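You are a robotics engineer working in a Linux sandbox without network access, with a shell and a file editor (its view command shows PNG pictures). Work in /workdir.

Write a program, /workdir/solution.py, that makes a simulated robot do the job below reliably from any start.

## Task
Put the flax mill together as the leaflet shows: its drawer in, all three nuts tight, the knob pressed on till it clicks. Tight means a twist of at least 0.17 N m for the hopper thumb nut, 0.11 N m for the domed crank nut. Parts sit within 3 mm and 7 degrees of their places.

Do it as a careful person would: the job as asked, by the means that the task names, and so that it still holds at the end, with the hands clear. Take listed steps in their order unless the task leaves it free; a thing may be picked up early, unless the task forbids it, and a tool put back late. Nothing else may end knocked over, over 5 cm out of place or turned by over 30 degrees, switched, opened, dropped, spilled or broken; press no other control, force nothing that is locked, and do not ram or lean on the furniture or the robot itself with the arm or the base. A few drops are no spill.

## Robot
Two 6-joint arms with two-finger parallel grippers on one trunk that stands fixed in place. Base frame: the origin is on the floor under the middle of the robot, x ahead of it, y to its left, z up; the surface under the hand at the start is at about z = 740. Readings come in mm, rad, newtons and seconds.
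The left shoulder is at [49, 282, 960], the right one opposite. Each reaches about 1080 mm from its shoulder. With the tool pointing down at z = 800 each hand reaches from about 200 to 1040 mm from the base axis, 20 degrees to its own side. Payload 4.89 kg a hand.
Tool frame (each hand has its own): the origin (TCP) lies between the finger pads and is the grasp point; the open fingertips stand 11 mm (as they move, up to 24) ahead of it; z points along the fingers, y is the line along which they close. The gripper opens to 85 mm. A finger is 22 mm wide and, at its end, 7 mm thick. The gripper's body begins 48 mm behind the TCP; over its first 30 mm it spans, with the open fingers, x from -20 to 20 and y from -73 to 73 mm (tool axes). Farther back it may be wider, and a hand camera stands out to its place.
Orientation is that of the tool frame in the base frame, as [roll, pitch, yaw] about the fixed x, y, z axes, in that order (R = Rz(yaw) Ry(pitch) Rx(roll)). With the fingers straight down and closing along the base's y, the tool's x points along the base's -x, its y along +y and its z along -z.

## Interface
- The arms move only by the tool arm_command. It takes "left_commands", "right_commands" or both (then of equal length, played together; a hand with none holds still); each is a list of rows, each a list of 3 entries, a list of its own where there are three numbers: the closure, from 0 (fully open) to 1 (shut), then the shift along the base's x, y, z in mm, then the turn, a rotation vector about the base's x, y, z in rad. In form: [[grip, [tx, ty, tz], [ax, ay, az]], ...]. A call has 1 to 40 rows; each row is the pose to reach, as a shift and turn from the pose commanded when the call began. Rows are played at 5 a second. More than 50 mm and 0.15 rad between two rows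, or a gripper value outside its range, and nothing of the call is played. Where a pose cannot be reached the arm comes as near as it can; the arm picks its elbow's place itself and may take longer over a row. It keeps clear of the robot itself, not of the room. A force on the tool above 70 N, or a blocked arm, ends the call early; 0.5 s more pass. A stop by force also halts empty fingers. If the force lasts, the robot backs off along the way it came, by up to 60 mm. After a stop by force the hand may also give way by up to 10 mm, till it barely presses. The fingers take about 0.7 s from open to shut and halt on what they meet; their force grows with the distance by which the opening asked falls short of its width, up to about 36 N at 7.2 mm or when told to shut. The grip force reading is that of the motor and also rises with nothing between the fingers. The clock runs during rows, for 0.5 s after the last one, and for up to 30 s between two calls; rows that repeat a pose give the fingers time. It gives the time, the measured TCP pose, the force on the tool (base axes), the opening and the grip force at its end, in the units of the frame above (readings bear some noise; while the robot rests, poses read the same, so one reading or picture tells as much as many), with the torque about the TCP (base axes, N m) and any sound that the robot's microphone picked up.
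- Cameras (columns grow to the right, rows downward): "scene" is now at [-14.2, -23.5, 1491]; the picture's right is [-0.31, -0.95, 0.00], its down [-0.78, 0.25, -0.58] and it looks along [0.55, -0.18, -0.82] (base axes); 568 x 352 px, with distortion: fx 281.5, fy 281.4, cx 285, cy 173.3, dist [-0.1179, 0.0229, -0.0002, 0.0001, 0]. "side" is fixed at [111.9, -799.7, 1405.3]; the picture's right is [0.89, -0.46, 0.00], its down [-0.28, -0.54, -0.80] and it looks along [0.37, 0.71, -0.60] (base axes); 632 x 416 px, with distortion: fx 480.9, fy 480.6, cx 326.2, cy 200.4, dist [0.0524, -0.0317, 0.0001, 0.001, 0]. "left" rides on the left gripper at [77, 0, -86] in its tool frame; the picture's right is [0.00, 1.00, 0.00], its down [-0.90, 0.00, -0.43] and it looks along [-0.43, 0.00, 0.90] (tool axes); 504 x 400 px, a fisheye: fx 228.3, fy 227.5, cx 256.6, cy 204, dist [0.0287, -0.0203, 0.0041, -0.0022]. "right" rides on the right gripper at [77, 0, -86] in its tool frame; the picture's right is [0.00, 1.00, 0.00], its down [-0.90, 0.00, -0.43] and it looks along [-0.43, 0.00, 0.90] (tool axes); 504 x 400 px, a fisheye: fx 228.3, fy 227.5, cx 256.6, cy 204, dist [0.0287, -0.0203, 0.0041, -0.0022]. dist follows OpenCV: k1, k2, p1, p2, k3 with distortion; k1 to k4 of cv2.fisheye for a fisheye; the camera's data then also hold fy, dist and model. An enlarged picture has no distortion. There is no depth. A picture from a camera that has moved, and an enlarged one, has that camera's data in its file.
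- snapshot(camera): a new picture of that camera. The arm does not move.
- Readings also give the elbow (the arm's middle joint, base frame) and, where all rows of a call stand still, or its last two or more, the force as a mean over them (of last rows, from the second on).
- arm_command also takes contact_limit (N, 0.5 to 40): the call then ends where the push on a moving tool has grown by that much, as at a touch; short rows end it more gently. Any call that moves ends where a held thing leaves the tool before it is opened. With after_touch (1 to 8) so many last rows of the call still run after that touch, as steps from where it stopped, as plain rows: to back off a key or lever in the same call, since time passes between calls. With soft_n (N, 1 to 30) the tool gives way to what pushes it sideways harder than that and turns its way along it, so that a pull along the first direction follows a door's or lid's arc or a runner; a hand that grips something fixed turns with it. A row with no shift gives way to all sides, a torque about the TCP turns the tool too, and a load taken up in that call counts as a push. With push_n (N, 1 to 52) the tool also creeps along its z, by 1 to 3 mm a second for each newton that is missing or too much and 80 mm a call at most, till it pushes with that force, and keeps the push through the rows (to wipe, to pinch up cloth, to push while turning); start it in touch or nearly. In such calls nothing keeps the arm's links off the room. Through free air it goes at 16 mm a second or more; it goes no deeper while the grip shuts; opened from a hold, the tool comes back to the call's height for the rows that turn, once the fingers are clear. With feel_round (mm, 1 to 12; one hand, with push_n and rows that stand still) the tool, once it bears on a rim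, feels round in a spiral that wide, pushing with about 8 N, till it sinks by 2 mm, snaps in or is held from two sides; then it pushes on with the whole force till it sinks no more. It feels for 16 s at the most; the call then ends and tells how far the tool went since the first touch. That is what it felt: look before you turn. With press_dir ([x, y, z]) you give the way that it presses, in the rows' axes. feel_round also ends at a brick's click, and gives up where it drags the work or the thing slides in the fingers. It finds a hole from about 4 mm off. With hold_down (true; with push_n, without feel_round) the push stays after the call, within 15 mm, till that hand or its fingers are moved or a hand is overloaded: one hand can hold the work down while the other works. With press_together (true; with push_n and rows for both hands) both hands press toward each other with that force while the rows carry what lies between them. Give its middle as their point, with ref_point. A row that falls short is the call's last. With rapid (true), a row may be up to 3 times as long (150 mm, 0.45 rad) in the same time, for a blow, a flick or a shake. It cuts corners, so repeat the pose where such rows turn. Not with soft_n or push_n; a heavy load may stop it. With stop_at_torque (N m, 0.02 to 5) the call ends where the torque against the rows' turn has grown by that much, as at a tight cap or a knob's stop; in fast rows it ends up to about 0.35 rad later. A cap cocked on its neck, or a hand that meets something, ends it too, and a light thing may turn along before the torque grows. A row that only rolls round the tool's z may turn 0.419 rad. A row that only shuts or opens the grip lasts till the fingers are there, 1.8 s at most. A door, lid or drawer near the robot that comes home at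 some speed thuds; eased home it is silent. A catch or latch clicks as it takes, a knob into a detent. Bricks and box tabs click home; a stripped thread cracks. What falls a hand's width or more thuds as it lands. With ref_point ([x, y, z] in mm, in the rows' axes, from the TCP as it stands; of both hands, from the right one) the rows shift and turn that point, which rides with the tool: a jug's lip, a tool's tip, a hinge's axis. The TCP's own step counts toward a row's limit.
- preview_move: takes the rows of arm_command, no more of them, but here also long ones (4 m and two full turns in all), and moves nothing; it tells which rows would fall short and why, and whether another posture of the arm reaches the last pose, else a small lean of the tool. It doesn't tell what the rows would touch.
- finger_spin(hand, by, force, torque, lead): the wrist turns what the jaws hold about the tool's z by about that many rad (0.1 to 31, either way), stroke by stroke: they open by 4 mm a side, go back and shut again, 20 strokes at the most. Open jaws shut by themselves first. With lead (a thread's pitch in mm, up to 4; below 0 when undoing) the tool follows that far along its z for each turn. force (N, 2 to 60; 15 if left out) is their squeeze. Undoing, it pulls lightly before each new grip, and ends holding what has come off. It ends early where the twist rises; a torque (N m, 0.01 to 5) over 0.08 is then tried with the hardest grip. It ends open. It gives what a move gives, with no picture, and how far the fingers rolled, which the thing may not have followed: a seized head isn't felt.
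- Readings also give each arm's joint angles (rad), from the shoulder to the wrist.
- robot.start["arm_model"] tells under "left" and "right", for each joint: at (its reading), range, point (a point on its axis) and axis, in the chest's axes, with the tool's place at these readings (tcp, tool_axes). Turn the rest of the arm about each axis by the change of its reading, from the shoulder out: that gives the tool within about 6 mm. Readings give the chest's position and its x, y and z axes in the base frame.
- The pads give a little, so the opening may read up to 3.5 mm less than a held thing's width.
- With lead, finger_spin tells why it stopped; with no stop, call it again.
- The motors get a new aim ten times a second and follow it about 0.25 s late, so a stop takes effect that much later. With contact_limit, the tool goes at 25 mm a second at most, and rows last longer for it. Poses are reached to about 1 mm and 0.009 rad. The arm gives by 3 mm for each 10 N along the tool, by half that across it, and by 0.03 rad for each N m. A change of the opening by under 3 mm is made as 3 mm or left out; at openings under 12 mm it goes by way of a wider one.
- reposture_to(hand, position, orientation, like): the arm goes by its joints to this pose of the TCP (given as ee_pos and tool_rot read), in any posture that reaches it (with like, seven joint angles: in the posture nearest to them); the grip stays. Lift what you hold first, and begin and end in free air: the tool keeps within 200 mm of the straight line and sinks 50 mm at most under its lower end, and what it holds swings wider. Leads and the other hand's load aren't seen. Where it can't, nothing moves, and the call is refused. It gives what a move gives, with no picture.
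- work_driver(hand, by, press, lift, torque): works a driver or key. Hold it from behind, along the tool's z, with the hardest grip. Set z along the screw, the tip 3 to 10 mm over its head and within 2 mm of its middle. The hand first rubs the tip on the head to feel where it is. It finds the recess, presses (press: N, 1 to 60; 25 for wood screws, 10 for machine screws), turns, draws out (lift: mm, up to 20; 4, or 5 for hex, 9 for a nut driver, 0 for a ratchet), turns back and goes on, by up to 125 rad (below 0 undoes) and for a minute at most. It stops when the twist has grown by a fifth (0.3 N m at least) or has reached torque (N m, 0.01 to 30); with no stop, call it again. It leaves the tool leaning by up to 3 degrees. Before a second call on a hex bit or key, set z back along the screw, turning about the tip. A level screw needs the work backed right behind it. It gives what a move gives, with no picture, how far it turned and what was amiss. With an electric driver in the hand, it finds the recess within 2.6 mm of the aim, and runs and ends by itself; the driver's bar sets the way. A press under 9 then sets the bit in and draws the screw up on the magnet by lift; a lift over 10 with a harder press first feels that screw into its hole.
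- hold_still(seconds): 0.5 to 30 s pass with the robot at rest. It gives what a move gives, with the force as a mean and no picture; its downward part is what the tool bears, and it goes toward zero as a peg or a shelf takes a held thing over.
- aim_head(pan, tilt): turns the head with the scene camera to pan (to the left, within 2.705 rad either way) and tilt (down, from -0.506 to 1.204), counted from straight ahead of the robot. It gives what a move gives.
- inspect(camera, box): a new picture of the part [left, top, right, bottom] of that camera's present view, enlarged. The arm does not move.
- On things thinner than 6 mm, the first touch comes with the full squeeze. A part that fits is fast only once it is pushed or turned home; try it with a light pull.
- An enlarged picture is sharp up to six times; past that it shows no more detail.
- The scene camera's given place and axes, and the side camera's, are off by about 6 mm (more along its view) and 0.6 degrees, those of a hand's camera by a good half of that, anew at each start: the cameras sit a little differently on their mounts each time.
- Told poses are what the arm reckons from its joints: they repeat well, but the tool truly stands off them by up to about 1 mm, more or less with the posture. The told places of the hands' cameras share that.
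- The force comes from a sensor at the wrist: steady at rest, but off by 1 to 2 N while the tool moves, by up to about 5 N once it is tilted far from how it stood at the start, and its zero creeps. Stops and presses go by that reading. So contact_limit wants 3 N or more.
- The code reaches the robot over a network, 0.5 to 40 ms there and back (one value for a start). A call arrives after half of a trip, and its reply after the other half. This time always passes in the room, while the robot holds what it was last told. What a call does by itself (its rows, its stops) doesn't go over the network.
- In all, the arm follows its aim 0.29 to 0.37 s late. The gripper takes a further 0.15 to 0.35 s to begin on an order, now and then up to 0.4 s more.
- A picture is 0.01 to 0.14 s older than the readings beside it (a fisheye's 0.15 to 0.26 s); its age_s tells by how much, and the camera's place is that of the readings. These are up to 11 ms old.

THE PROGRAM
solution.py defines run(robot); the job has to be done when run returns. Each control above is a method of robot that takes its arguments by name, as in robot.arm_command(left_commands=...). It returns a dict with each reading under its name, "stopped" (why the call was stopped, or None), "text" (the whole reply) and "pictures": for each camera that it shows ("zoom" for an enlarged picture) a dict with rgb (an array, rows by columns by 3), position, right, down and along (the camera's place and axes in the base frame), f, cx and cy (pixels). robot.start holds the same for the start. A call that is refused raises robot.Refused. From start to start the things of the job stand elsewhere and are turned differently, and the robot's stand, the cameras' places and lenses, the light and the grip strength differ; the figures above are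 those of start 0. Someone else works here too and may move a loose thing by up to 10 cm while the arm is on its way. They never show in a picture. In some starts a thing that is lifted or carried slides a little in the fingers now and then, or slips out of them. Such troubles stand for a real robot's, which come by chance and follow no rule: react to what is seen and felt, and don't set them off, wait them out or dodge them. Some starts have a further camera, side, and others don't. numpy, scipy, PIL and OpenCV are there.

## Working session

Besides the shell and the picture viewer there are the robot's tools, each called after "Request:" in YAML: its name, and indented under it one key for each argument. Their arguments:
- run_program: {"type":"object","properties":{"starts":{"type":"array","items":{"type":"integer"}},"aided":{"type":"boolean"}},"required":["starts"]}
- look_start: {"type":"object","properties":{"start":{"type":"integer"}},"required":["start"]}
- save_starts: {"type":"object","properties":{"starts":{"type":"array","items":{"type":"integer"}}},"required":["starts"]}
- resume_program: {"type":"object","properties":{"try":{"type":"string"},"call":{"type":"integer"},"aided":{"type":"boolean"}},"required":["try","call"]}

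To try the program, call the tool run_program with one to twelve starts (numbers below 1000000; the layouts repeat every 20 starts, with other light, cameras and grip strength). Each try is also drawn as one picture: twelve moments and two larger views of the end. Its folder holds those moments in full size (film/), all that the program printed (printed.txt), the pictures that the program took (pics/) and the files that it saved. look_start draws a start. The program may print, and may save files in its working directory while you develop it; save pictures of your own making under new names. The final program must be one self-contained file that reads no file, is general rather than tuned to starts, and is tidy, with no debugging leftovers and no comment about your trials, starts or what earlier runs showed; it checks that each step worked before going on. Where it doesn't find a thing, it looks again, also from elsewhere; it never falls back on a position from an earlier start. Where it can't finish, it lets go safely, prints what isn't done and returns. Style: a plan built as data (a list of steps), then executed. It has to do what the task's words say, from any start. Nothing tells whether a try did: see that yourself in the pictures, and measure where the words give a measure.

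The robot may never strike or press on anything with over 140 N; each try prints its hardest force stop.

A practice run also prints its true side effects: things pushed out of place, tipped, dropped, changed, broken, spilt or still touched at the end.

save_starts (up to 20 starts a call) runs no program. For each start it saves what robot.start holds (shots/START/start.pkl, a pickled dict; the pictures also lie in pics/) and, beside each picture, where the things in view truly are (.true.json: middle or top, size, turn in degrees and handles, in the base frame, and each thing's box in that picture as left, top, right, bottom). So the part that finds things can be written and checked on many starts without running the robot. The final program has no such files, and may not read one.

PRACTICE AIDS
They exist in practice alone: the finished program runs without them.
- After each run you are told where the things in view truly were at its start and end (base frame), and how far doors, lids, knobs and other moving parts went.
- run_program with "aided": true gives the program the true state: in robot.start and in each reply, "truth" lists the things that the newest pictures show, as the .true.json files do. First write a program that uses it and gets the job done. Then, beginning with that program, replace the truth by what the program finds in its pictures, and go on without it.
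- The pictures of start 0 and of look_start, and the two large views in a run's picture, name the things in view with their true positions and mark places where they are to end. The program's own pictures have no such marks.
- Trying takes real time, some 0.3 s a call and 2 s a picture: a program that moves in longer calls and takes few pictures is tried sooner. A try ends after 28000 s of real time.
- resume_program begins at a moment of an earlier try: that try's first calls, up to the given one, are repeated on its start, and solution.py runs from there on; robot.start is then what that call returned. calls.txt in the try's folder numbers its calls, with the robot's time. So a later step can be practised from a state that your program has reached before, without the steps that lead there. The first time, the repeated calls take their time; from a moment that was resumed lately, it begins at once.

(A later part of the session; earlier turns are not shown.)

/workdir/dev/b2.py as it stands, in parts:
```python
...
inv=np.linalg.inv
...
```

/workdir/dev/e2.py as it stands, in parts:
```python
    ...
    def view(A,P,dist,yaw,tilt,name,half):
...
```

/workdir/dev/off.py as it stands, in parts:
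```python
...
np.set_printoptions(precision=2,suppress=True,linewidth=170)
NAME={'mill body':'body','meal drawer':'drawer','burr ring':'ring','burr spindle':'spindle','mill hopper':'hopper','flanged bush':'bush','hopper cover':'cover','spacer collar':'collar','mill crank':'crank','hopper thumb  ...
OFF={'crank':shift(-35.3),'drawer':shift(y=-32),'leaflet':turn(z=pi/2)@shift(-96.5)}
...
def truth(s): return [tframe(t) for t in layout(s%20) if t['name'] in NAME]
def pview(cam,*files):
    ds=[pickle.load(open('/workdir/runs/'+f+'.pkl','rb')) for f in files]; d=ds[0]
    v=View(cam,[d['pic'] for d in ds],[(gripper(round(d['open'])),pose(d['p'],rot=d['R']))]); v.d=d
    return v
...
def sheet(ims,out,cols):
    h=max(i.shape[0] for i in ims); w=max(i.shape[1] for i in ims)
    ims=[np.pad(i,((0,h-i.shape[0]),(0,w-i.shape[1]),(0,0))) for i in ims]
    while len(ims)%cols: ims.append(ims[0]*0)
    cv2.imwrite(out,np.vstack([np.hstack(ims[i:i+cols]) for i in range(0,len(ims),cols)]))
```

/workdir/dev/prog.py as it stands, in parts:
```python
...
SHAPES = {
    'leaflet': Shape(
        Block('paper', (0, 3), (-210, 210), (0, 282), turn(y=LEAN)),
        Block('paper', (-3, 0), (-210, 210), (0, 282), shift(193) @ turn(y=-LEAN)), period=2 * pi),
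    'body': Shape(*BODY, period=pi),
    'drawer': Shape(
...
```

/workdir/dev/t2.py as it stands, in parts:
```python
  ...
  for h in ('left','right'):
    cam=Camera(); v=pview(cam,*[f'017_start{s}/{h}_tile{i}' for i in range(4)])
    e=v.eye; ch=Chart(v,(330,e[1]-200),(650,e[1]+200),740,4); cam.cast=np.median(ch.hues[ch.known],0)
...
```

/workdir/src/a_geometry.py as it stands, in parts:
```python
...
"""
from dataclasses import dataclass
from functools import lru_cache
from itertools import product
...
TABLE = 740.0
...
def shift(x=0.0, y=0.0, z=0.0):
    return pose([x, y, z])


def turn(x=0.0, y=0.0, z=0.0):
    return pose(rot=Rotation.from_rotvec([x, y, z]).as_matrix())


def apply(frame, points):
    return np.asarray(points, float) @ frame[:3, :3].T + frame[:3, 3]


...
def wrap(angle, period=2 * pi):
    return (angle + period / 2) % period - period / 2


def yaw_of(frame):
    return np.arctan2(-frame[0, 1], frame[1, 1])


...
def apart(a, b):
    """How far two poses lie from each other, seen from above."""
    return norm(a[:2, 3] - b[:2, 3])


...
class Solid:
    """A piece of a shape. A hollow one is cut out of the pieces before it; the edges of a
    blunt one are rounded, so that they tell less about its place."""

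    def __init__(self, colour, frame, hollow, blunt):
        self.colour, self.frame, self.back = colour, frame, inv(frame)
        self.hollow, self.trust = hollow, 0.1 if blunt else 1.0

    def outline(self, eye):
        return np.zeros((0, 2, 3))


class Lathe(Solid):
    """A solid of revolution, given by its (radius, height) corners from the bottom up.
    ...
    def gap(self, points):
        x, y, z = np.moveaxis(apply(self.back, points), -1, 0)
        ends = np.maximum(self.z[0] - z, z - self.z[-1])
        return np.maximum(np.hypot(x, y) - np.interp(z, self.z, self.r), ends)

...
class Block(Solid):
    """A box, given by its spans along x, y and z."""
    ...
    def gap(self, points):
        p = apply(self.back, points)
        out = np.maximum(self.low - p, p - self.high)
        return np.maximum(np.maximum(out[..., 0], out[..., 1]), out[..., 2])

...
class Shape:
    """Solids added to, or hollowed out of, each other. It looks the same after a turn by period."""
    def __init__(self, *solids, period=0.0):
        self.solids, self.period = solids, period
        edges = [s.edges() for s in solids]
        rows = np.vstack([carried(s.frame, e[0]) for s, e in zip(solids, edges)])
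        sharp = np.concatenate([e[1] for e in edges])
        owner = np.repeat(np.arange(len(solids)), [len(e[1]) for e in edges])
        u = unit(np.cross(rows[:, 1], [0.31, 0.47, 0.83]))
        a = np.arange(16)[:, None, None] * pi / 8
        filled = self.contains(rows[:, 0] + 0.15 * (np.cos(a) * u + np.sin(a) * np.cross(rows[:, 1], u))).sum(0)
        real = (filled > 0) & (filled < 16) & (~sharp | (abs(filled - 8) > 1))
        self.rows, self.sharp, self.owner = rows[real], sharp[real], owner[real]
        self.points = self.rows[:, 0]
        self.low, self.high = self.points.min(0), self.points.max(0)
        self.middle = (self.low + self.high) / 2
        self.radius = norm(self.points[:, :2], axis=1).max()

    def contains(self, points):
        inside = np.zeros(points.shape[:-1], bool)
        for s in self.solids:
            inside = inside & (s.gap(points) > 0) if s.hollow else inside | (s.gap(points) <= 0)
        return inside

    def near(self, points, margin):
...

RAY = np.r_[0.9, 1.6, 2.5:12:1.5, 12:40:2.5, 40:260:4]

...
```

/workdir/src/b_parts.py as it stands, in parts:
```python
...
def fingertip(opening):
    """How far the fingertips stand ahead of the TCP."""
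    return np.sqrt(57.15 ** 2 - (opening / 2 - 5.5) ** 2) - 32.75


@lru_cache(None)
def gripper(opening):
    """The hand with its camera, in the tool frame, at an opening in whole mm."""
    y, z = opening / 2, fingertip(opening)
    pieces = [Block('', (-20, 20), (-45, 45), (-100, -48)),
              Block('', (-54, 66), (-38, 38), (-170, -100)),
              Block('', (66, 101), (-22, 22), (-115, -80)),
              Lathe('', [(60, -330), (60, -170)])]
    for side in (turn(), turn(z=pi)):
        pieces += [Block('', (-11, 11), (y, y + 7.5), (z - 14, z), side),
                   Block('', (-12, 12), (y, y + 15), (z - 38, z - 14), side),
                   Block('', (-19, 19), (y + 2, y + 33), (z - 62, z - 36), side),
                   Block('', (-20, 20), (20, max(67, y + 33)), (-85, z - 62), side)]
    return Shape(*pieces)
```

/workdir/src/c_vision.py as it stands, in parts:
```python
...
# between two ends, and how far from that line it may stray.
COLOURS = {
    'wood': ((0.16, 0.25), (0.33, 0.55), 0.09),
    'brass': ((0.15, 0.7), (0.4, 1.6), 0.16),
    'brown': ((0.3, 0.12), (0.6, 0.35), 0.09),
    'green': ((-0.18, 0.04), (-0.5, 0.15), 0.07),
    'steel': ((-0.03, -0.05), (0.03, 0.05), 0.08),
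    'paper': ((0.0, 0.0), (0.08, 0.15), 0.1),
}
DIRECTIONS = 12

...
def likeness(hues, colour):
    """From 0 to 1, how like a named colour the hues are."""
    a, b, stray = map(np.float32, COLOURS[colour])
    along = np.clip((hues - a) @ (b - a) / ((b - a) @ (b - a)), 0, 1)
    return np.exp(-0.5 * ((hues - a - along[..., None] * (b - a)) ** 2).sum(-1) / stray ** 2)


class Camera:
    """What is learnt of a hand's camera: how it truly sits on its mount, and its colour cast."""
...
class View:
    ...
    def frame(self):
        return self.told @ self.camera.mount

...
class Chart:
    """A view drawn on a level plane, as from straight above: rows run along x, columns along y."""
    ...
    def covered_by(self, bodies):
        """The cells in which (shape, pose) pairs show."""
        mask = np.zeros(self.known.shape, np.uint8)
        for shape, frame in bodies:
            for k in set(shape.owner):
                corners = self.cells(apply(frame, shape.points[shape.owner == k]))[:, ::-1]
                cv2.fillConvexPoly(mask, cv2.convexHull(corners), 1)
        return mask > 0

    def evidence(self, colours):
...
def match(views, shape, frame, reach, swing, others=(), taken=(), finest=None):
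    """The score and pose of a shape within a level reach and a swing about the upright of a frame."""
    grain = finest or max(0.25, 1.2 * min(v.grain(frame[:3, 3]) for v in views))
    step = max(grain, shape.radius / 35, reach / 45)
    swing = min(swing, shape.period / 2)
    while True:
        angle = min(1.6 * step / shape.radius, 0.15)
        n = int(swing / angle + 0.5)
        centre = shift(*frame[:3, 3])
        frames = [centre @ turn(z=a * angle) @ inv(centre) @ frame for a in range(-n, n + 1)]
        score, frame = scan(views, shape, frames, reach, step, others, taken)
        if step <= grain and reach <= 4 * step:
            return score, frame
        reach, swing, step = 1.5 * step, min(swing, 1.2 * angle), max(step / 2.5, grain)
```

```bash
cd /workdir/src && python3 - <<'EOF'
import re
s=open('a_geometry.py').read()
s=s.replace("from dataclasses import dataclass\n","from copy import copy\nfrom dataclasses import dataclass\n")
s=s.replace("""        self.hollow, self.trust = hollow, 0.1 if blunt else 1.0

""","""        self.hollow, self.trust, self.group = hollow, 0.1 if blunt else 1.0, 0

    def placed(self, frame, group):
        other = copy(self)
        other.frame, other.back, other.group = frame @ self.frame, inv(frame @ self.frame), group
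        return other

""")
s=s.replace("A hollow one is cut out of the pieces before it; the edges of a\n    blunt one are rounded, so that they tell less about its place.","A hollow one is cut out of the pieces before it in its group; the\n    edges of a blunt one are rounded, so that they tell less about its place.")
s=s.replace("""        self.radius = norm(self.points[:, :2], axis=1).max()

    def contains(self, points):
        inside = np.zeros(points.shape[:-1], bool)
        for s in self.solids:
            inside = inside & (s.gap(points) > 0) if s.hollow else inside | (s.gap(points) <= 0)
        return inside
""","""        self.radius = norm((self.points - self.middle)[:, :2], axis=1).max()

    def contains(self, points):
        inside = {s.group: False for s in self.solids}
        for s in self.solids:
            within = s.gap(points) <= 0
            inside[s.group] = inside[s.group] & ~within if s.hollow else inside[s.group] | within
        return np.any(list(inside.values()), axis=0)
""")
s=s.replace("""RAY = np.r_""","""def joined(bodies, period=2 * pi):
    \"\"\"One shape out of (shape, pose) pairs.\"\"\"
    return Shape(*[s.placed(frame, k) for k, (shape, frame) in enumerate(bodies) for s in shape.solids], period=period)


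RAY = np.r_""")
open('a_geometry.py','w').write(s)
s=open('c_vision.py').read()
a=s.index("COLOURS = {"); b=s.index("DIRECTIONS = ")
s=s[:a]+"""COLOURS = {
    'wood': ((0.15, 0.19), (0.26, 0.38), 0.05),
    'brass': ((0.15, 0.5), (0.3, 1.0), 0.1),
    'brown': ((0.2, 0.06), (0.42, 0.22), 0.05),
    'green': ((-0.12, 0.03), (-0.3, 0.11), 0.04),
    'steel': ((-0.02, -0.03), (0.03, 0.03), 0.05),
    'paper': ((0.0, 0.0), (0.07, 0.13), 0.06),
}
"""+s[b:]
s=s.replace("centre = shift(*frame[:3, 3])\n","centre = shift(*apply(frame, shape.middle))\n")
s=s.replace("""                cv2.fillConvexPoly(mask, cv2.convexHull(corners), 1)
        return mask > 0
""","""                cv2.fillConvexPoly(mask, cv2.convexHull(corners), 1)
        return cv2.dilate(mask, np.ones((5, 5))) > 0
""")
s+='''

class Survey:
    """Views of the table from high up: where it is bare, and where a thing may lie."""

    LOW, HIGH, STEP = np.array([120.0, -720.0]), np.array([1000.0, 720.0]), 3.0

    def __init__(self, views):
        self.views = views
        self.charts = [Chart(v, self.LOW, self.HIGH, TABLE, self.STEP) for v in views]
        for chart in self.charts:
            chart.known &= ~chart.covered_by(chart.view.hiders)
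        plain = np.any([c.known & (likeness(c.hues, 'steel') > 0.8) & (c.slope < 0.03) for c in self.charts], axis=0)
        plain = cv2.morphologyEx(plain.astype(np.uint8), cv2.MORPH_OPEN, np.ones((5, 5)))
        _, labels, sizes, _ = cv2.connectedComponentsWithStats(plain, connectivity=4)
        self.bare = labels == 1 + np.argmax(np.r_[sizes[1:, cv2.CC_STAT_AREA], 0])
        top = np.zeros(plain.shape, np.uint8)
        if self.bare.any():
            cv2.fillConvexPoly(top, cv2.convexHull(cv2.findNonZero(self.bare.astype(np.uint8))), 1)
        self.inland = cv2.distanceTransform(np.pad(top, 1), cv2.DIST_L2, 5)[1:-1, 1:-1] * self.STEP

    def from_edge(self, points):
        """How far inside the table's edge points lie."""
        cells = np.round((points[..., :2] - self.LOW) / self.STEP).astype(int)
        cells = np.clip(cells, 0, np.array(self.inland.shape) - 1)
        return self.inland[cells[..., 0], cells[..., 1]]

    def spots(self, shape, taken, most):
        """The likeliest places of a shape's middle, going by its colour alone."""
        colour, found = shape.solids[0].colour, []
        for chart in self.charts:
            cue = likeness(chart.hues, colour) * (chart.known & (self.inland > 6) & ~chart.covered_by(taken))
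            if colour == 'steel':
                cue *= np.clip(chart.slope / 0.05 - 0.5, 0, 1)
            cue = cv2.GaussianBlur(cue.astype(np.float32), (0, 0), 0.55 * shape.radius / self.STEP)
            eye = chart.view.eye
            for i, j in np.argwhere((cue == cv2.dilate(cue, np.ones((5, 5)))) & (cue > 0.06)):
                found.append((cue[i, j], eye + (chart.places[i, j] - eye) * (1 - shape.middle[2] / (eye[2] - TABLE))))
        spots = []
        for _, place in sorted(found, key=lambda f: -f[0]):
            if all(norm(place - other) > 8 + 0.3 * shape.radius for other in spots):
                spots.append(place)
        return spots[:most]

    def nearest(self, place):
        """The views that look down on a place steeply enough, or else the steepest."""
        slant = [norm((v.eye - place)[:2]) / (v.eye - place)[2] for v in self.views]
        return [v for v, s in zip(self.views, slant) if s <= max(0.65, min(slant))]

    def find(self, shape, taken, rivals=()):
        """The score and pose of the best match of a shape where no rival shape matches better."""
        best = (0.0, None)
        for place in self.spots(shape, taken, 2 if shape.radius > 40 else 7):
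            tried = [match(self.nearest(place), s, shift(*place[:2] - s.middle[:2], TABLE),
                           8 + 0.4 * max(s.radius, s.high[2] / 2), pi, taken=taken) for s in (shape, *rivals)]
            if tried[0][0] >= max(best[0], *[t[0] for t in tried]):
                best = tried[0]
        return best
'''
open('c_vision.py','w').write(s)
EOF
cat > /workdir/dev/t3.py <<'EOF'
from off import *
ims=[]
for s in (0,7,10,13,17,19):
    V=[]
    for h in ('left','right'):
        cam=Camera(); v=pview(cam,*[f'017_start{s}/{h}_tile{i}' for i in range(4)])
        e=v.eye; ch=Chart(v,(330,e[1]-200),(650,e[1]+200),740,4); cam.cast=np.median(ch.hues[ch.known],0); V.append(v)
    t0=time.time(); S=Survey(V); T=truth(s); taken=[]; out=[]
    for k in ['leaflet','body','drawer','hopper','cover','crank','ring','spindle','knob','collar','thumb nut','thumb nut','bush','domed nut']:
        t1=time.time(); sh=SHAPES[k]
        if k=='leaflet': sc,F=match(V,sh,shift(700,0,740),220,0.4,finest=2)
        else:
            br=['thumb nut','bush','domed nut']
            sc,F=S.find(sh,taken,[SHAPES[r] for r in br if r!=k] if k in br else ())
        if F is None: out.append(f'{k} NONE'); continue
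        G=min([f for kk,f in T if kk==k] or [F],key=lambda f:apart(f,F))
        second=S.find(sh,taken+[(sh,F)])[0] if k!='leaflet' else 0
        out.append('%s %.2f/%.2f d%.0f y%.0f t%.1f'%(k,sc,second,apart(F,G),np.degrees(wrap(yaw_of(F)-yaw_of(G),sh.period or 1e-9)),time.time()-t1))
        taken.append((sh,F))
    print(s,' | '.join(out))
    im=np.dstack([S.bare*255,np.clip(S.inland*3,0,255),S.charts[0].covered_by(taken)*120+S.charts[1].covered_by(taken)*120]).astype(np.uint8)[::-1,::-1]
    ims.append(im)
sheet(ims,'/workdir/pics/bare.png',3)
EOF
cd /workdir/dev && time python3 t3.py
```

```text
0 leaflet 0.29/0.00 d0 y0 t1.1 | body NONE | drawer NONE | hopper NONE | cover NONE | crank NONE | ring NONE | spindle NONE | knob NONE | collar NONE | thumb nut NONE | thumb nut NONE | bush NONE | domed nut NONE
7 leaflet 0.35/0.00 d0 y-0 t1.1 | body NONE | drawer NONE | hopper NONE | cover NONE | crank NONE | ring NONE | spindle NONE | knob NONE | collar NONE | thumb nut NONE | thumb nut NONE | bush NONE | domed nut NONE
10 leaflet 0.30/0.00 d7 y1 t1.1 | body NONE | drawer NONE | hopper NONE | cover NONE | crank NONE | ring NONE | spindle NONE | knob NONE | collar NONE | thumb nut NONE | thumb nut NONE | bush NONE | domed nut NONE
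13 leaflet 0.26/0.00 d5 y-0 t1.1 | body NONE | drawer NONE | hopper NONE | cover NONE | crank NONE | ring NONE | spindle NONE | knob NONE | collar NONE | thumb nut NONE | thumb nut NONE | bush NONE | domed nut NONE
17 leaflet 0.37/0.00 d2 y1 t1.0 | body NONE | drawer NONE | hopper NONE | cover NONE | crank NONE | ring NONE | spindle NONE | knob NONE | collar NONE | thumb nut NONE | thumb nut NONE | bush NONE | domed nut NONE
19 leaflet 0.37/0.00 d1 y1 t1.0 | body NONE | drawer NONE | hopper NONE | cover NONE | crank NONE | ring NONE | spindle NONE | knob NONE | collar NONE | thumb nut NONE | thumb nut NONE | bush NONE | domed nut NONE
real	0m8.857s
user	0m8.876s
sys	0m0.255s
```

View /workdir/pics/bare.png

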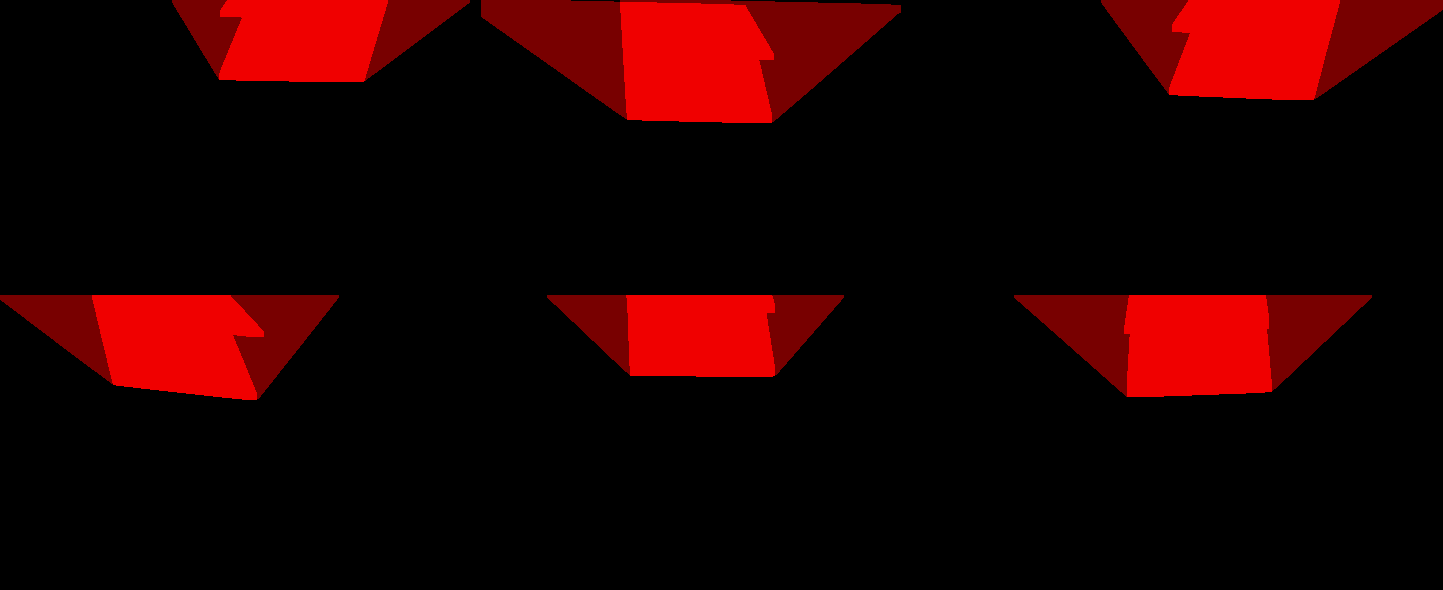

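```bash
cd /workdir/src && python3 - <<'EOF'
s=open('b_parts.py').read()
a=s.index("@lru_cache(None)")
s=s[:a]+'''@lru_cache(None)
def fingers(opening):
    """The fingers in the tool frame, at an opening in whole mm."""
    y, z = opening / 2, fingertip(opening)
    spans = [((-11, 11), (y, y + 7.5), (z - 14, z)),
             ((-12, 12), (y, y + 15), (z - 38, z - 14)),
             ((-19, 19), (y + 2, y + 33), (z - 62, z - 36)),
             ((-20, 20), (20, max(67, y + 33)), (-85, z - 62))]
    return Shape(*[Block('', *span, side) for span in spans for side in (turn(), turn(z=pi))])


WRIST = Shape(Block('', (-20, 20), (-45, 45), (-100, -48)),
              Block('', (-54, 66), (-38, 38), (-170, -100)),
              Block('', (66, 101), (-22, 22), (-115, -80)),
              Lathe('', [(60, -330), (60, -170)]))
'''
open('b_parts.py','w').write(s)
EOF
cd /workdir/dev && sed -i 's/gripper(round/fingers(round/' off.py && time python3 t3.py
```

```text
0 leaflet 0.29/0.00 d0 y0 t1.1 | body 0.47/0.11 d2 y-0 t4.0 | drawer 0.38/0.07 d4 y0 t4.4 | hopper 0.46/0.09 d5 y-0 t2.2 | cover 0.54/0.00 d2 y0 t0.0 | crank 0.42/0.00 d2 y-0 t0.7 | ring 0.40/0.28 d2 y-27 t5.4 | spindle 0.37/0.24 d4 y-25 t2.3 | knob 0.54/0.00 d4 y-0 t0.0 | collar 0.40/0.25 d2 y-0 t0.3 | thumb nut 0.61/0.55 d3 y0 t0.2 | thumb nut 0.55/0.36 d146 y0 t0.2 | bush NONE | domed nut 0.45/0.31 d3 y-0 t0.2
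7 leaflet 0.35/0.00 d0 y-0 t1.1 | body 0.33/0.13 d5 y0 t5.3 | drawer 0.41/0.07 d5 y-0 t4.9 | hopper 0.51/0.12 d3 y-1 t1.5 | cover 0.60/0.00 d4 y0 t0.0 | crank 0.36/0.00 d4 y-1 t0.7 | ring 0.40/0.24 d5 y67 t7.6 | spindle 0.37/0.23 d3 y-9 t2.3 | knob 0.44/0.00 d5 y0 t0.1 | collar 0.56/0.33 d4 y0 t0.3 | thumb nut 0.59/0.57 d5 y0 t0.2 | thumb nut 0.57/0.45 d4 y-0 t0.1 | bush 0.54/0.37 d5 y-0 t0.1 | domed nut 0.48/0.00 d4 y-0 t0.1
10 leaflet 0.30/0.00 d7 y1 t1.1 | body 0.31/0.13 d3 y0 t5.1 | drawer 0.41/0.06 d2 y-0 t4.7 | hopper 0.46/0.07 d1 y1 t4.0 | cover 0.54/0.00 d3 y0 t0.1 | crank 0.35/0.00 d2 y-0 t1.5 | ring 0.35/0.28 d2 y32 t5.6 | spindle 0.35/0.35 d4 y4 t1.7 | knob 0.50/0.00 d3 y-0 t0.0 | collar 0.65/0.24 d4 y0 t0.2 | thumb nut 0.59/0.45 d6 y0 t0.2 | thumb nut 0.38/0.45 d1 y0 t0.2 | bush 0.56/0.37 d6 y0 t0.1 | domed nut 0.56/0.00 d5 y0 t0.1
13 leaflet 0.26/0.00 d5 y-0 t1.1 | body 0.37/0.11 d2 y-1 t6.2 | drawer 0.43/0.06 d3 y1 t7.6 | hopper 0.47/0.09 d2 y1 t2.2 | cover 0.51/0.00 d2 y-0 t0.1 | crank 0.40/0.00 d1 y1 t0.8 | ring 0.42/0.31 d2 y-29 t5.3 | spindle 0.30/0.22 d3 y-24 t2.0 | knob 0.56/0.00 d2 y0 t0.0 | collar 0.59/0.28 d2 y-0 t0.2 | thumb nut 0.57/0.53 d2 y-0 t0.2 | thumb nut 0.53/0.37 d2 y-0 t0.1 | bush 0.41/0.41 d1 y0 t0.1 | domed nut 0.46/0.00 d2 y-0 t0.1
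17 leaflet 0.37/0.00 d2 y1 t1.0 | body 0.30/0.17 d2 y-0 t4.6 | drawer 0.35/0.07 d8 y-0 t4.4 | hopper 0.44/0.06 d6 y0 t3.7 | cover 0.60/0.00 d2 y0 t0.1 | crank 0.26/0.00 d8 y-1 t1.5 | ring 0.43/0.22 d7 y65 t5.5 | spindle 0.35/0.29 d635 y42 t2.3 | knob 0.54/0.03 d1 y-0 t0.0 | collar 0.39/0.19 d2 y0 t0.3 | thumb nut 0.59/0.58 d1 y-0 t0.2 | thumb nut 0.58/0.43 d7 y-0 t0.1 | bush 0.49/0.40 d2 y-0 t0.1 | domed nut 0.47/0.00 d0 y-0 t0.1
19 leaflet 0.37/0.00 d1 y1 t1.0 | body 0.45/0.13 d2 y0 t3.8 | drawer 0.37/0.07 d3 y1 t4.4 | hopper 0.47/0.06 d3 y-0 t3.7 | cover 0.57/0.00 d8 y-0 t0.0 | crank 0.25/0.00 d4 y1 t1.5 | ring 0.35/0.28 d5 y-28 t6.1 | spindle 0.31/0.22 d4 y-20 t2.4 | knob 0.35/0.29 d3 y0 t0.1 | collar 0.60/0.30 d4 y0 t0.2 | thumb nut 0.59/0.58 d7 y-0 t0.3 | thumb nut 0.58/0.56 d4 y0 t0.2 | bush 0.58/0.23 d6 y0 t0.2 | domed nut 0.30/0.00 d5 y-0 t0.1
real	2m25.280s
user	2m24.396s
sys	0m0.180s
```

View /workdir/pics/bare.png

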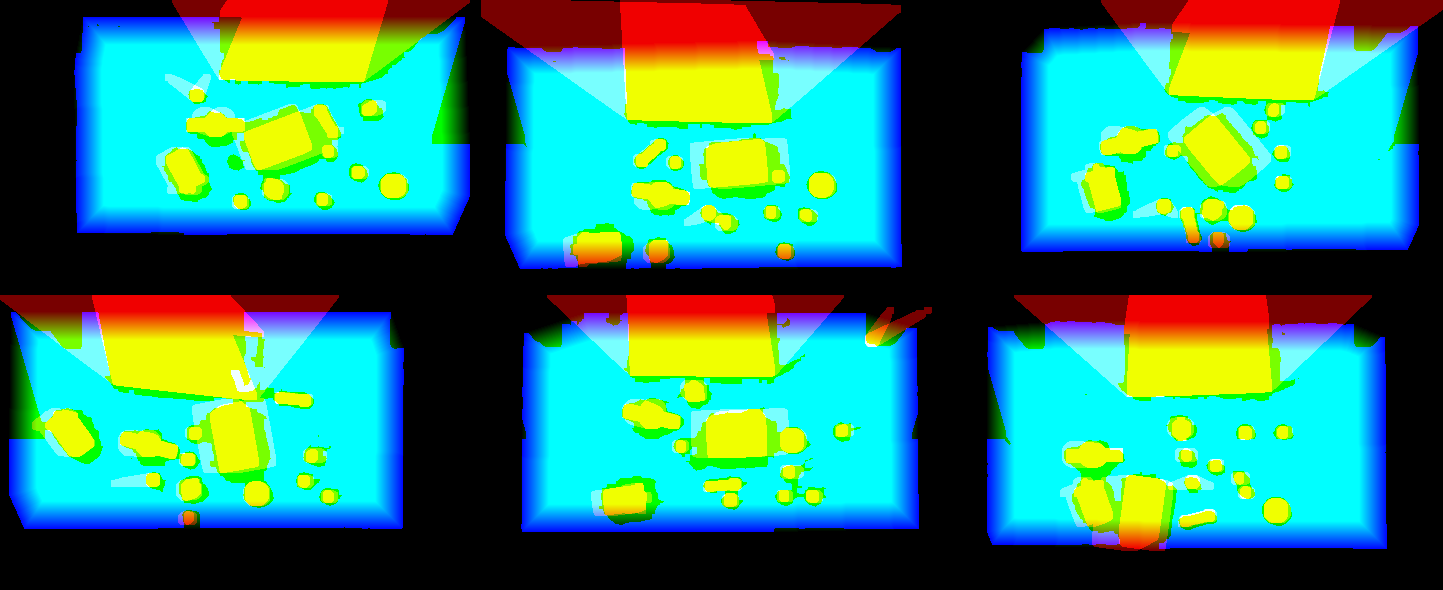

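```bash
cd /workdir/dev && for f in e8 e9 e10 e11 e12 e13 e14; do echo "#### $f"; cat $f.py; done; tail -n 42 ../runs/013_start3/printed.txt | cut -c1-190
```

```text
#### e8
def run(robot):
    note(robot.start); L,R=Hand(robot,'left'),Hand(robot,'right'); H=R
    H.grip=1.0
    def step(d):
        H.move(H.aim@turn(z=d)); print('aim %.1f yaw %.1f q6 %.3f'%(np.degrees(yaw_of(H.aim)),np.degrees(yaw_of(H.tool)),H.q[6]),'Tz',H.T[2],H.F,H.open,extra(H.last))
    for i in range(10): step(-0.03)
    H.zoom('a',60); tell('hopper thumb nut','mill body')
    for i in range(26): step(0.03)
    H.zoom('b',60); tell('hopper thumb nut','mill body')
    for i in range(10): step(0.06)
    H.zoom('c',60); tell('hopper thumb nut','mill body')
#### e9
def run(robot):
    note(robot.start); L,R=Hand(robot,'left'),Hand(robot,'right')
    L.move(lift(L.aim,60)); L.move(down([450,350,1050],0),w=85); note(robot.snapshot(camera='side'))
    B=tpose('mill body'); H=R
    def job(name,w,ztip,y1,y2,seat,name2,top=176,xo=0,release=True):
        D=tpose(name)
        if name=='mill crank': D=D@pose([-35.3,0,0])
        g=down(apply(D,[xo,0,ztip+tip(w)]),y1)
        H.over(lift(g,30),w=w+16,z=980); H.move(g,contact_limit=8,tag='at '+name); H.move(grip=1,tag='grip'); H.zoom(name2+'_grip',70); tell(name)
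        off=H.tool[2,3]-740
        G=down(apply(B,[xo,0,seat+off]),y2)
        H.over(lift(G,top-seat+12),z=980); H.move(lift(G,top-seat),tag='hover'); print('   aim',G[:3,3]); H.zoom(name2+'_hover',70); tell(name)
        H.move(lift(G,-4),contact_limit=5,tag='down'); H.zoom(name2+'_down',70); tell(name,'burr spindle')
        if release: H.move(w=w+14,tag='open'); H.move(lift(H.aim,45)); H.zoom(name2+'_after',50,(256.6,225)); tell(name)
    job('flanged bush',21,11.5,1.2,0,122.4,'bush')
    job('hopper cover',56,1.5,0.3,0,132,'cover')
    job('spacer collar',26,2,0,0,143,'collar')
    job('mill crank',14,1.2,np.radians(85),np.radians(-97),154,'crank',xo=26)
    job('domed crank nut',23,3,1.2,0,162,'dome',release=False)
#### e10
def run(robot):
    note(robot.start); L,R=Hand(robot,'left'),Hand(robot,'right'); H=R
    p=H.tool[:3,3].copy()
    shut,opn=1-15/85,1-31/85
    H.grip=shut
    for i in range(3):
        H.move(H.aim@turn(z=0.7),tag='turn'); H.zoom('t%d'%i,90); tell('domed crank nut','mill crank','burr spindle')
    pitch=1.0; a=5.0; n=12
    for call in range(10):
        rows=[[opn,[0,0,0],[0,0,0]]]; z=0
        y=yaw_of(H.aim); back=2.6-y
        m=int(np.ceil(back/0.41))
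        for i in range(1,m+1): rows.append([opn,[0,0,0],[0,0,back*i/m]])
        rows.append([shut,[0,0,z],[0,0,back]])
        for i in range(1,n+1): z-=pitch*a/n/6.283; rows.append([shut,[0,0,z],[0,0,back-a*i/n]])
        t0=time.time(); r=robot.arm_command(right_commands=rows,stop_at_torque=0.08); H.take(r); H.aim=H.tool.copy(); H.show('call %d %.0fs'%(call,time.time()-t0)); H.zoom('s%d'%call,90); tell('domed crank nut','mill crank','burr spindle')
        if r['stopped']: break
#### e11
def run(robot):
    L,R=Hand(robot,'left'),Hand(robot,'right')
    L.move(down([450,350,1050],0)); R.move(down([450,-350,1050],0))
    def row(H,F,g=0.6): return [g,list(F[:3,3]-H.aim[:3,3]),list(Rotation.from_matrix(F[:3,:3]@H.aim[:3,:3].T).as_rotvec())]
    base={'left':np.array([60,420.]),'right':np.array([60,-420.])}
    for b in ((330,0),(500,-60),(680,-120)):
        b=np.array(b,float)
        for Bk,T in ((L,R),(R,L)):
            d=base[Bk.side]-b; phi0=np.arctan2(d[1],d[0]); e=b-base[T.side]; mid=np.arctan2(e[1],e[0])
            for dphi in (-50,-25,0,25,50):
                for tau in (35,55):
                    phi=phi0+np.radians(dphi); t=np.radians(tau)
                    F=pose([*b,740+148],phi+np.pi)@pose([-66,0,0])@DOWN@turn(y=-t)@pose([0,0,-24])
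                    N=lambda y:down([*b,740+188],mid+y)
                    tr=[N(0)]*2+[N(0.0),N(1.3),N(2.6),N(1.3),N(0),N(-1.3),N(-2.6)]
                    br=[pose([0,0,60])@F@pose([0,0,-60]),F@pose([0,0,-40])]+[F]*7
                    try:
                        r=robot.preview_move(**{T.side+'_commands':[row(T,x) for x in tr],Bk.side+'_commands':[row(Bk,x) for x in br]})
                        print(b,Bk.side,dphi,tau,F[:3,2],r['text'].replace('\n',' | ')[:330])
                    except robot.Refused as ex: print('refused',ex); return
#### e12
def run(robot):
    note(robot.start); L,R=Hand(robot,'left'),Hand(robot,'right'); H=R
    p=H.tool[:3,3].copy(); b=[597,-67]
    shut,opn=1-15/85,1-31/85
    H.grip=shut
    H.move(H.aim@turn(z=1.1)); H.move(H.aim@turn(z=1.15),tag='turn'); H.zoom('t',90); tell('mill crank')
    phi=np.radians(TRUTH['mill crank'][0]['yaw']); t=np.radians(40)
    F=pose([*b,740+146],phi+np.pi)@pose([-66,0,0])@DOWN@turn(y=-t)@pose([0,0,-23])
    L.move(F@pose([0,0,-70]),w=30); L.zoom('l0',70); L.move(F,contact_limit=5,tag='fork'); L.zoom('l1',90)
    pitch=1.0; a=5.0; n=12
    for call in range(12):
        rows=[[opn,[0,0,0],[0,0,0]]]; z=0
        y=yaw_of(H.aim); back=2.6-y
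        m=int(np.ceil(back/0.41))
        for i in range(1,m+1): rows.append([opn,[0,0,0],[0,0,back*i/m]])
        rows.append([shut,[0,0,z],[0,0,back]])
        for i in range(1,n+1): z-=pitch*a/n/6.283; rows.append([shut,[0,0,z],[0,0,back-a*i/n]])
        t0=time.time(); r=robot.arm_command(right_commands=rows,stop_at_torque=0.07); H.take(r); L.take(r); H.aim=H.tool.copy(); H.show('call %d %.0fs'%(call,time.time()-t0)); print('   LF',L.F)
        if call%3==2 or r['stopped']: L.zoom('s%d'%call,90); tell('domed crank nut','mill crank')
        if r['stopped']: break
    for i in range(10):
        H.move(H.aim@turn(z=0.06)); L.take(H.last); print('yaw %.1f'%np.degrees(yaw_of(H.tool)),H.T[2],L.F,H.last['stopped'])
        if H.T[2]>0.19: break
    L.zoom('end',90); tell('domed crank nut','mill crank')
#### e13
def run(robot):
    note(robot.start); L,R=Hand(robot,'left'),Hand(robot,'right'); H=R
    b=[597,-67]
    for i in range(10):
        H.move(H.aim@turn(z=0.05)); L.take(H.last); print('yaw %.1f'%np.degrees(yaw_of(H.tool)),H.T[2],L.F,H.last['stopped'])
        if H.T[2]>0.21: break
    L.zoom('end',90); tell('domed crank nut','mill crank')
    L.move(L.aim@pose([0,0,-70])); L.move(down([400,350,1050],0))
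    d=wrap(np.radians(-97-TRUTH['mill crank'][0]['yaw']))
    H.move(H.aim@turn(z=-d),tag='swung'); H.move(w=36); H.move(lift(H.aim,50)); H.zoom('swung',90); tell('domed crank nut','mill crank')
    note(robot.snapshot(camera='side'))
    D=tpose('crank knob'); g=down(apply(D,[0,0,14+tip(28)]),0)
    H.over(lift(g,30),w=44,z=980); H.move(g,contact_limit=8,tag='at knob'); H.move(grip=1,tag='grip'); H.zoom('knob_grip',70); tell('crank knob')
    off=H.tool[2,3]-740
    a=np.radians(TRUTH['mill crank'][0]['yaw'])
    G=down([b[0]+72*np.cos(a),b[1]+72*np.sin(a),740+161+off],0)
    H.over(lift(G,40),z=1000); H.move(lift(G,20),tag='hover'); print('   aim',G[:3,3]); H.zoom('knob_hover',70); tell('crank knob','mill crank')
    H.move(lift(G,-4),contact_limit=5,tag='down'); H.zoom('knob_down',70); tell('crank knob','mill crank')
    for i in range(14):
        H.move(lift(H.aim,-1.2),tag='press')
        if H.F[2]>33: break
    H.zoom('knob_pressed',70); tell('crank knob','mill crank','burr spindle')
    H.move(w=44); H.move(lift(H.aim,50)); H.zoom('knob_after',70); tell('crank knob','mill crank','burr spindle')
#### e14
def short(*names):
    print('      ',' | '.join('%s %s y%.0f t%d z%s'%(n.split()[-1],t['centre'],t['yaw'],t['tilt'],t['foot_top_z']) for n in names for t in TRUTH.get(n,[])))
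def run(robot):
    L,R=Hand(robot,'left'),Hand(robot,'right'); H=R
    H.zoom('a',70); K=TRUTH['crank knob'][0]['centre']; short('crank knob','mill crank','burr spindle')
    G=down([K[0]-1,K[1]-2,K[2]+16.5+24],np.radians(-33))
    H.move(lift(G,15),grip=1,hold=2); H.move(lift(G,-10),contact_limit=3,tag='touch')
    for i in range(16):
        H.move(lift(H.aim,-1.2)); print(H.tool[:3,3],H.F,extra(H.last))
        if H.F[2]>30 or extra(H.last): break
    H.zoom('b',70); short('crank knob','mill crank','burr spindle')
    H.move(lift(H.aim,40),tag='up'); H.move(w=44); H.zoom('c',70); short('crank knob','mill crank','burr spindle')
    K=TRUTH['crank knob'][0]['centre']
    G=down([K[0],K[1],K[2]-2+24],np.radians(-33))
    H.move(G); H.move(grip=1,tag='grip')
    for i in range(8):
        H.move(lift(H.aim,2)); print(H.tool[:3,3],H.F,extra(H.last))
        if H.F[2]<-5: break
    H.zoom('d',70); short('crank knob','mill crank','burr spindle')
    H.move(w=44); H.move(lift(H.aim,40)); H.zoom('e',70); short('crank knob','mill crank','burr spindle')
[330.   0.] right 50 35 [-0.17  0.55 -0.82] left hand would fall short: row 9 (row 9: joint 6 at its end (1 is at the shoulder); short by 1.0 mm and 0.349 rad; another posture of the arm rea
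[330.   0.] right 50 55 [-0.24  0.78 -0.57] left hand would fall short: row 9 (row 9: joint 6 at its end (1 is at the shoulder); short by 1.0 mm and 0.349 rad; another posture of the arm rea
[500. -60.] left -50 35 [-0.07 -0.57 -0.82] right hand would fall short: row 5, 6 (row 5: joint 6 at its end (1 is at the shoulder); short by 1.0 mm and 0.384 rad; another posture of the arm
[500. -60.] left -50 55 [-0.11 -0.81 -0.57] right hand would fall short: row 5, 6 (row 5: joint 6 at its end (1 is at the shoulder); short by 1.0 mm and 0.384 rad; another posture of the arm
[500. -60.] left -25 35 [ 0.17 -0.55 -0.82] right hand would fall short: row 5, 6 (row 5: joint 6 at its end (1 is at the shoulder); short by 1.0 mm and 0.384 rad; another posture of the arm
[500. -60.] left -25 55 [ 0.25 -0.78 -0.57] right hand would fall short: row 5, 6 (row 5: joint 6 at its end (1 is at the shoulder); short by 1.0 mm and 0.384 rad; another posture of the arm
[500. -60.] left 0 35 [ 0.39 -0.42 -0.82] right hand would fall short: row 5, 6 (row 5: joint 6 at its end (1 is at the shoulder); short by 1.0 mm and 0.384 rad; another posture of the arm r
[500. -60.] left 0 55 [ 0.55 -0.6  -0.57] right hand would fall short: row 5, 6 (row 5: joint 6 at its end (1 is at the shoulder); short by 1.0 mm and 0.384 rad; another posture of the arm r
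[500. -60.] left 25 35 [ 0.53 -0.22 -0.82] right hand would fall short: row 5, 6 (row 5: joint 6 at its end (1 is at the shoulder); short by 1.0 mm and 0.384 rad; another posture of the arm 
[500. -60.] left 25 55 [ 0.76 -0.31 -0.57] right hand would fall short: row 5, 6 (row 5: joint 6 at its end (1 is at the shoulder); short by 1.0 mm and 0.384 rad; another posture of the arm 
[500. -60.] left 50 35 [ 0.57  0.03 -0.82] right hand would fall short: row 5, 6 (row 5: joint 6 at its end (1 is at the shoulder); short by 1.0 mm and 0.384 rad; another posture of the arm 
[500. -60.] left 50 55 [ 0.82  0.04 -0.57] right hand would fall short: row 5, 6 (row 5: joint 6 at its end (1 is at the shoulder); short by 1.0 mm and 0.384 rad; another posture of the arm 
[500. -60.] right -50 35 [ 0.56 -0.11 -0.82] left hand would fall short: row 9 (row 9: joint 6 at its end (1 is at the shoulder); short by 1.0 mm and 0.419 rad; another posture of the arm re
[500. -60.] right -50 55 [ 0.8  -0.15 -0.57] left hand would fall short: row 9 (row 9: joint 6 at its end (1 is at the shoulder); short by 1.0 mm and 0.419 rad; another posture of the arm re
[500. -60.] right -25 35 [ 0.56  0.14 -0.82] left hand would fall short: row 9 (row 9: joint 6 at its end (1 is at the shoulder); short by 1.0 mm and 0.419 rad; another posture of the arm re
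[500. -60.] right -25 55 [ 0.79  0.2  -0.57] left hand would fall short: row 9 (row 9: joint 6 at its end (1 is at the shoulder); short by 1.0 mm and 0.419 rad; another posture of the arm re
[500. -60.] right 0 35 [ 0.44  0.36 -0.82] left hand would fall short: row 9 (row 9: joint 6 at its end (1 is at the shoulder); short by 1.0 mm and 0.419 rad; another posture of the arm reac
[500. -60.] right 0 55 [ 0.63  0.52 -0.57] left hand would fall short: row 9 (row 9: joint 6 at its end (1 is at the shoulder); short by 1.0 mm and 0.419 rad; another posture of the arm reac
[500. -60.] right 25 35 [ 0.25  0.52 -0.82] left hand would fall short: row 9 (row 9: joint 6 at its end (1 is at the shoulder); short by 1.0 mm and 0.419 rad; another posture of the arm rea
[500. -60.] right 25 55 [ 0.36  0.74 -0.57] left hand would fall short: row 9 (row 9: joint 6 at its end (1 is at the shoulder); short by 1.0 mm and 0.419 rad; another posture of the arm rea
[500. -60.] right 50 35 [ 0.01  0.57 -0.82] left hand would fall short: row 9 (row 9: joint 6 at its end (1 is at the shoulder); short by 1.0 mm and 0.419 rad; another posture of the arm rea
[500. -60.] right 50 55 [ 0.01  0.82 -0.57] left hand would fall short: row 9 (row 9: joint 6 at its end (1 is at the shoulder); short by 1.0 mm and 0.419 rad; another posture of the arm rea
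[ 680. -120.] left -50 35 [-0.01 -0.57 -0.82] every row is in reach
[ 680. -120.] left -50 55 [-0.02 -0.82 -0.57] every row is in reach
[ 680. -120.] left -25 35 [ 0.23 -0.52 -0.82] every row is in reach
[ 680. -120.] left -25 55 [ 0.33 -0.75 -0.57] every row is in reach
[ 680. -120.] left 0 35 [ 0.43 -0.38 -0.82] every row is in reach
[ 680. -120.] left 0 55 [ 0.62 -0.54 -0.57] every row is in reach
[ 680. -120.] left 25 35 [ 0.55 -0.16 -0.82] every row is in reach
[ 680. -120.] left 25 55 [ 0.79 -0.23 -0.57] every row is in reach
[ 680. -120.] left 50 35 [ 0.57  0.09 -0.82] left hand would fall short: row 1 (row 1: the arm would meet the other arm; short by 31.0 mm and 0.035 rad; another posture of the arm reaches th
[ 680. -120.] left 50 55 [ 0.81  0.13 -0.57] every row is in reach
[ 680. -120.] right -50 35 [ 0.52 -0.23 -0.82] left hand would fall short: row 1, 2, 9 (row 1: the arm would meet the other arm; short by 35.0 mm and 0.052 rad; another posture of the arm re
[ 680. -120.] right -50 55 [ 0.75 -0.34 -0.57] left hand would fall short: row 9 (row 9: joint 6 at its end (1 is at the shoulder); short by 2.0 mm and 0.454 rad; another posture of the arm 
[ 680. -120.] right -25 35 [ 0.57  0.01 -0.82] left hand would fall short: row 9 (row 9: joint 6 at its end (1 is at the shoulder); short by 2.0 mm and 0.454 rad; another posture of the arm 
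[ 680. -120.] right -25 55 [ 0.82  0.01 -0.57] left hand would fall short: row 9 (row 9: joint 6 at its end (1 is at the shoulder); short by 2.0 mm and 0.454 rad; another posture of the arm 
[ 680. -120.] right 0 35 [ 0.52  0.25 -0.82] left hand would fall short: row 9 (row 9: joint 6 at its end (1 is at the shoulder); short by 2.0 mm and 0.454 rad; another posture of the arm re
[ 680. -120.] right 0 55 [ 0.74  0.36 -0.57] left hand would fall short: row 9 (row 9: joint 6 at its end (1 is at the shoulder); short by 2.0 mm and 0.454 rad; another posture of the arm re
[ 680. -120.] right 25 35 [ 0.36  0.44 -0.82] left hand would fall short: row 9 (row 9: joint 6 at its end (1 is at the shoulder); short by 2.0 mm and 0.454 rad; another posture of the arm r
[ 680. -120.] right 25 55 [ 0.52  0.63 -0.57] left hand would fall short: row 9 (row 9: joint 6 at its end (1 is at the shoulder); short by 2.0 mm and 0.454 rad; another posture of the arm r
[ 680. -120.] right 50 35 [ 0.14  0.56 -0.82] left hand would fall short: row 9 (row 9: joint 6 at its end (1 is at the shoulder); short by 2.0 mm and 0.454 rad; another posture of the arm r
[ 680. -120.] right 50 55 [ 0.2   0.79 -0.57] left hand would fall short: row 9 (row 9: joint 6 at its end (1 is at the shoulder); short by 2.0 mm and 0.454 rad; another posture of the arm r
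```

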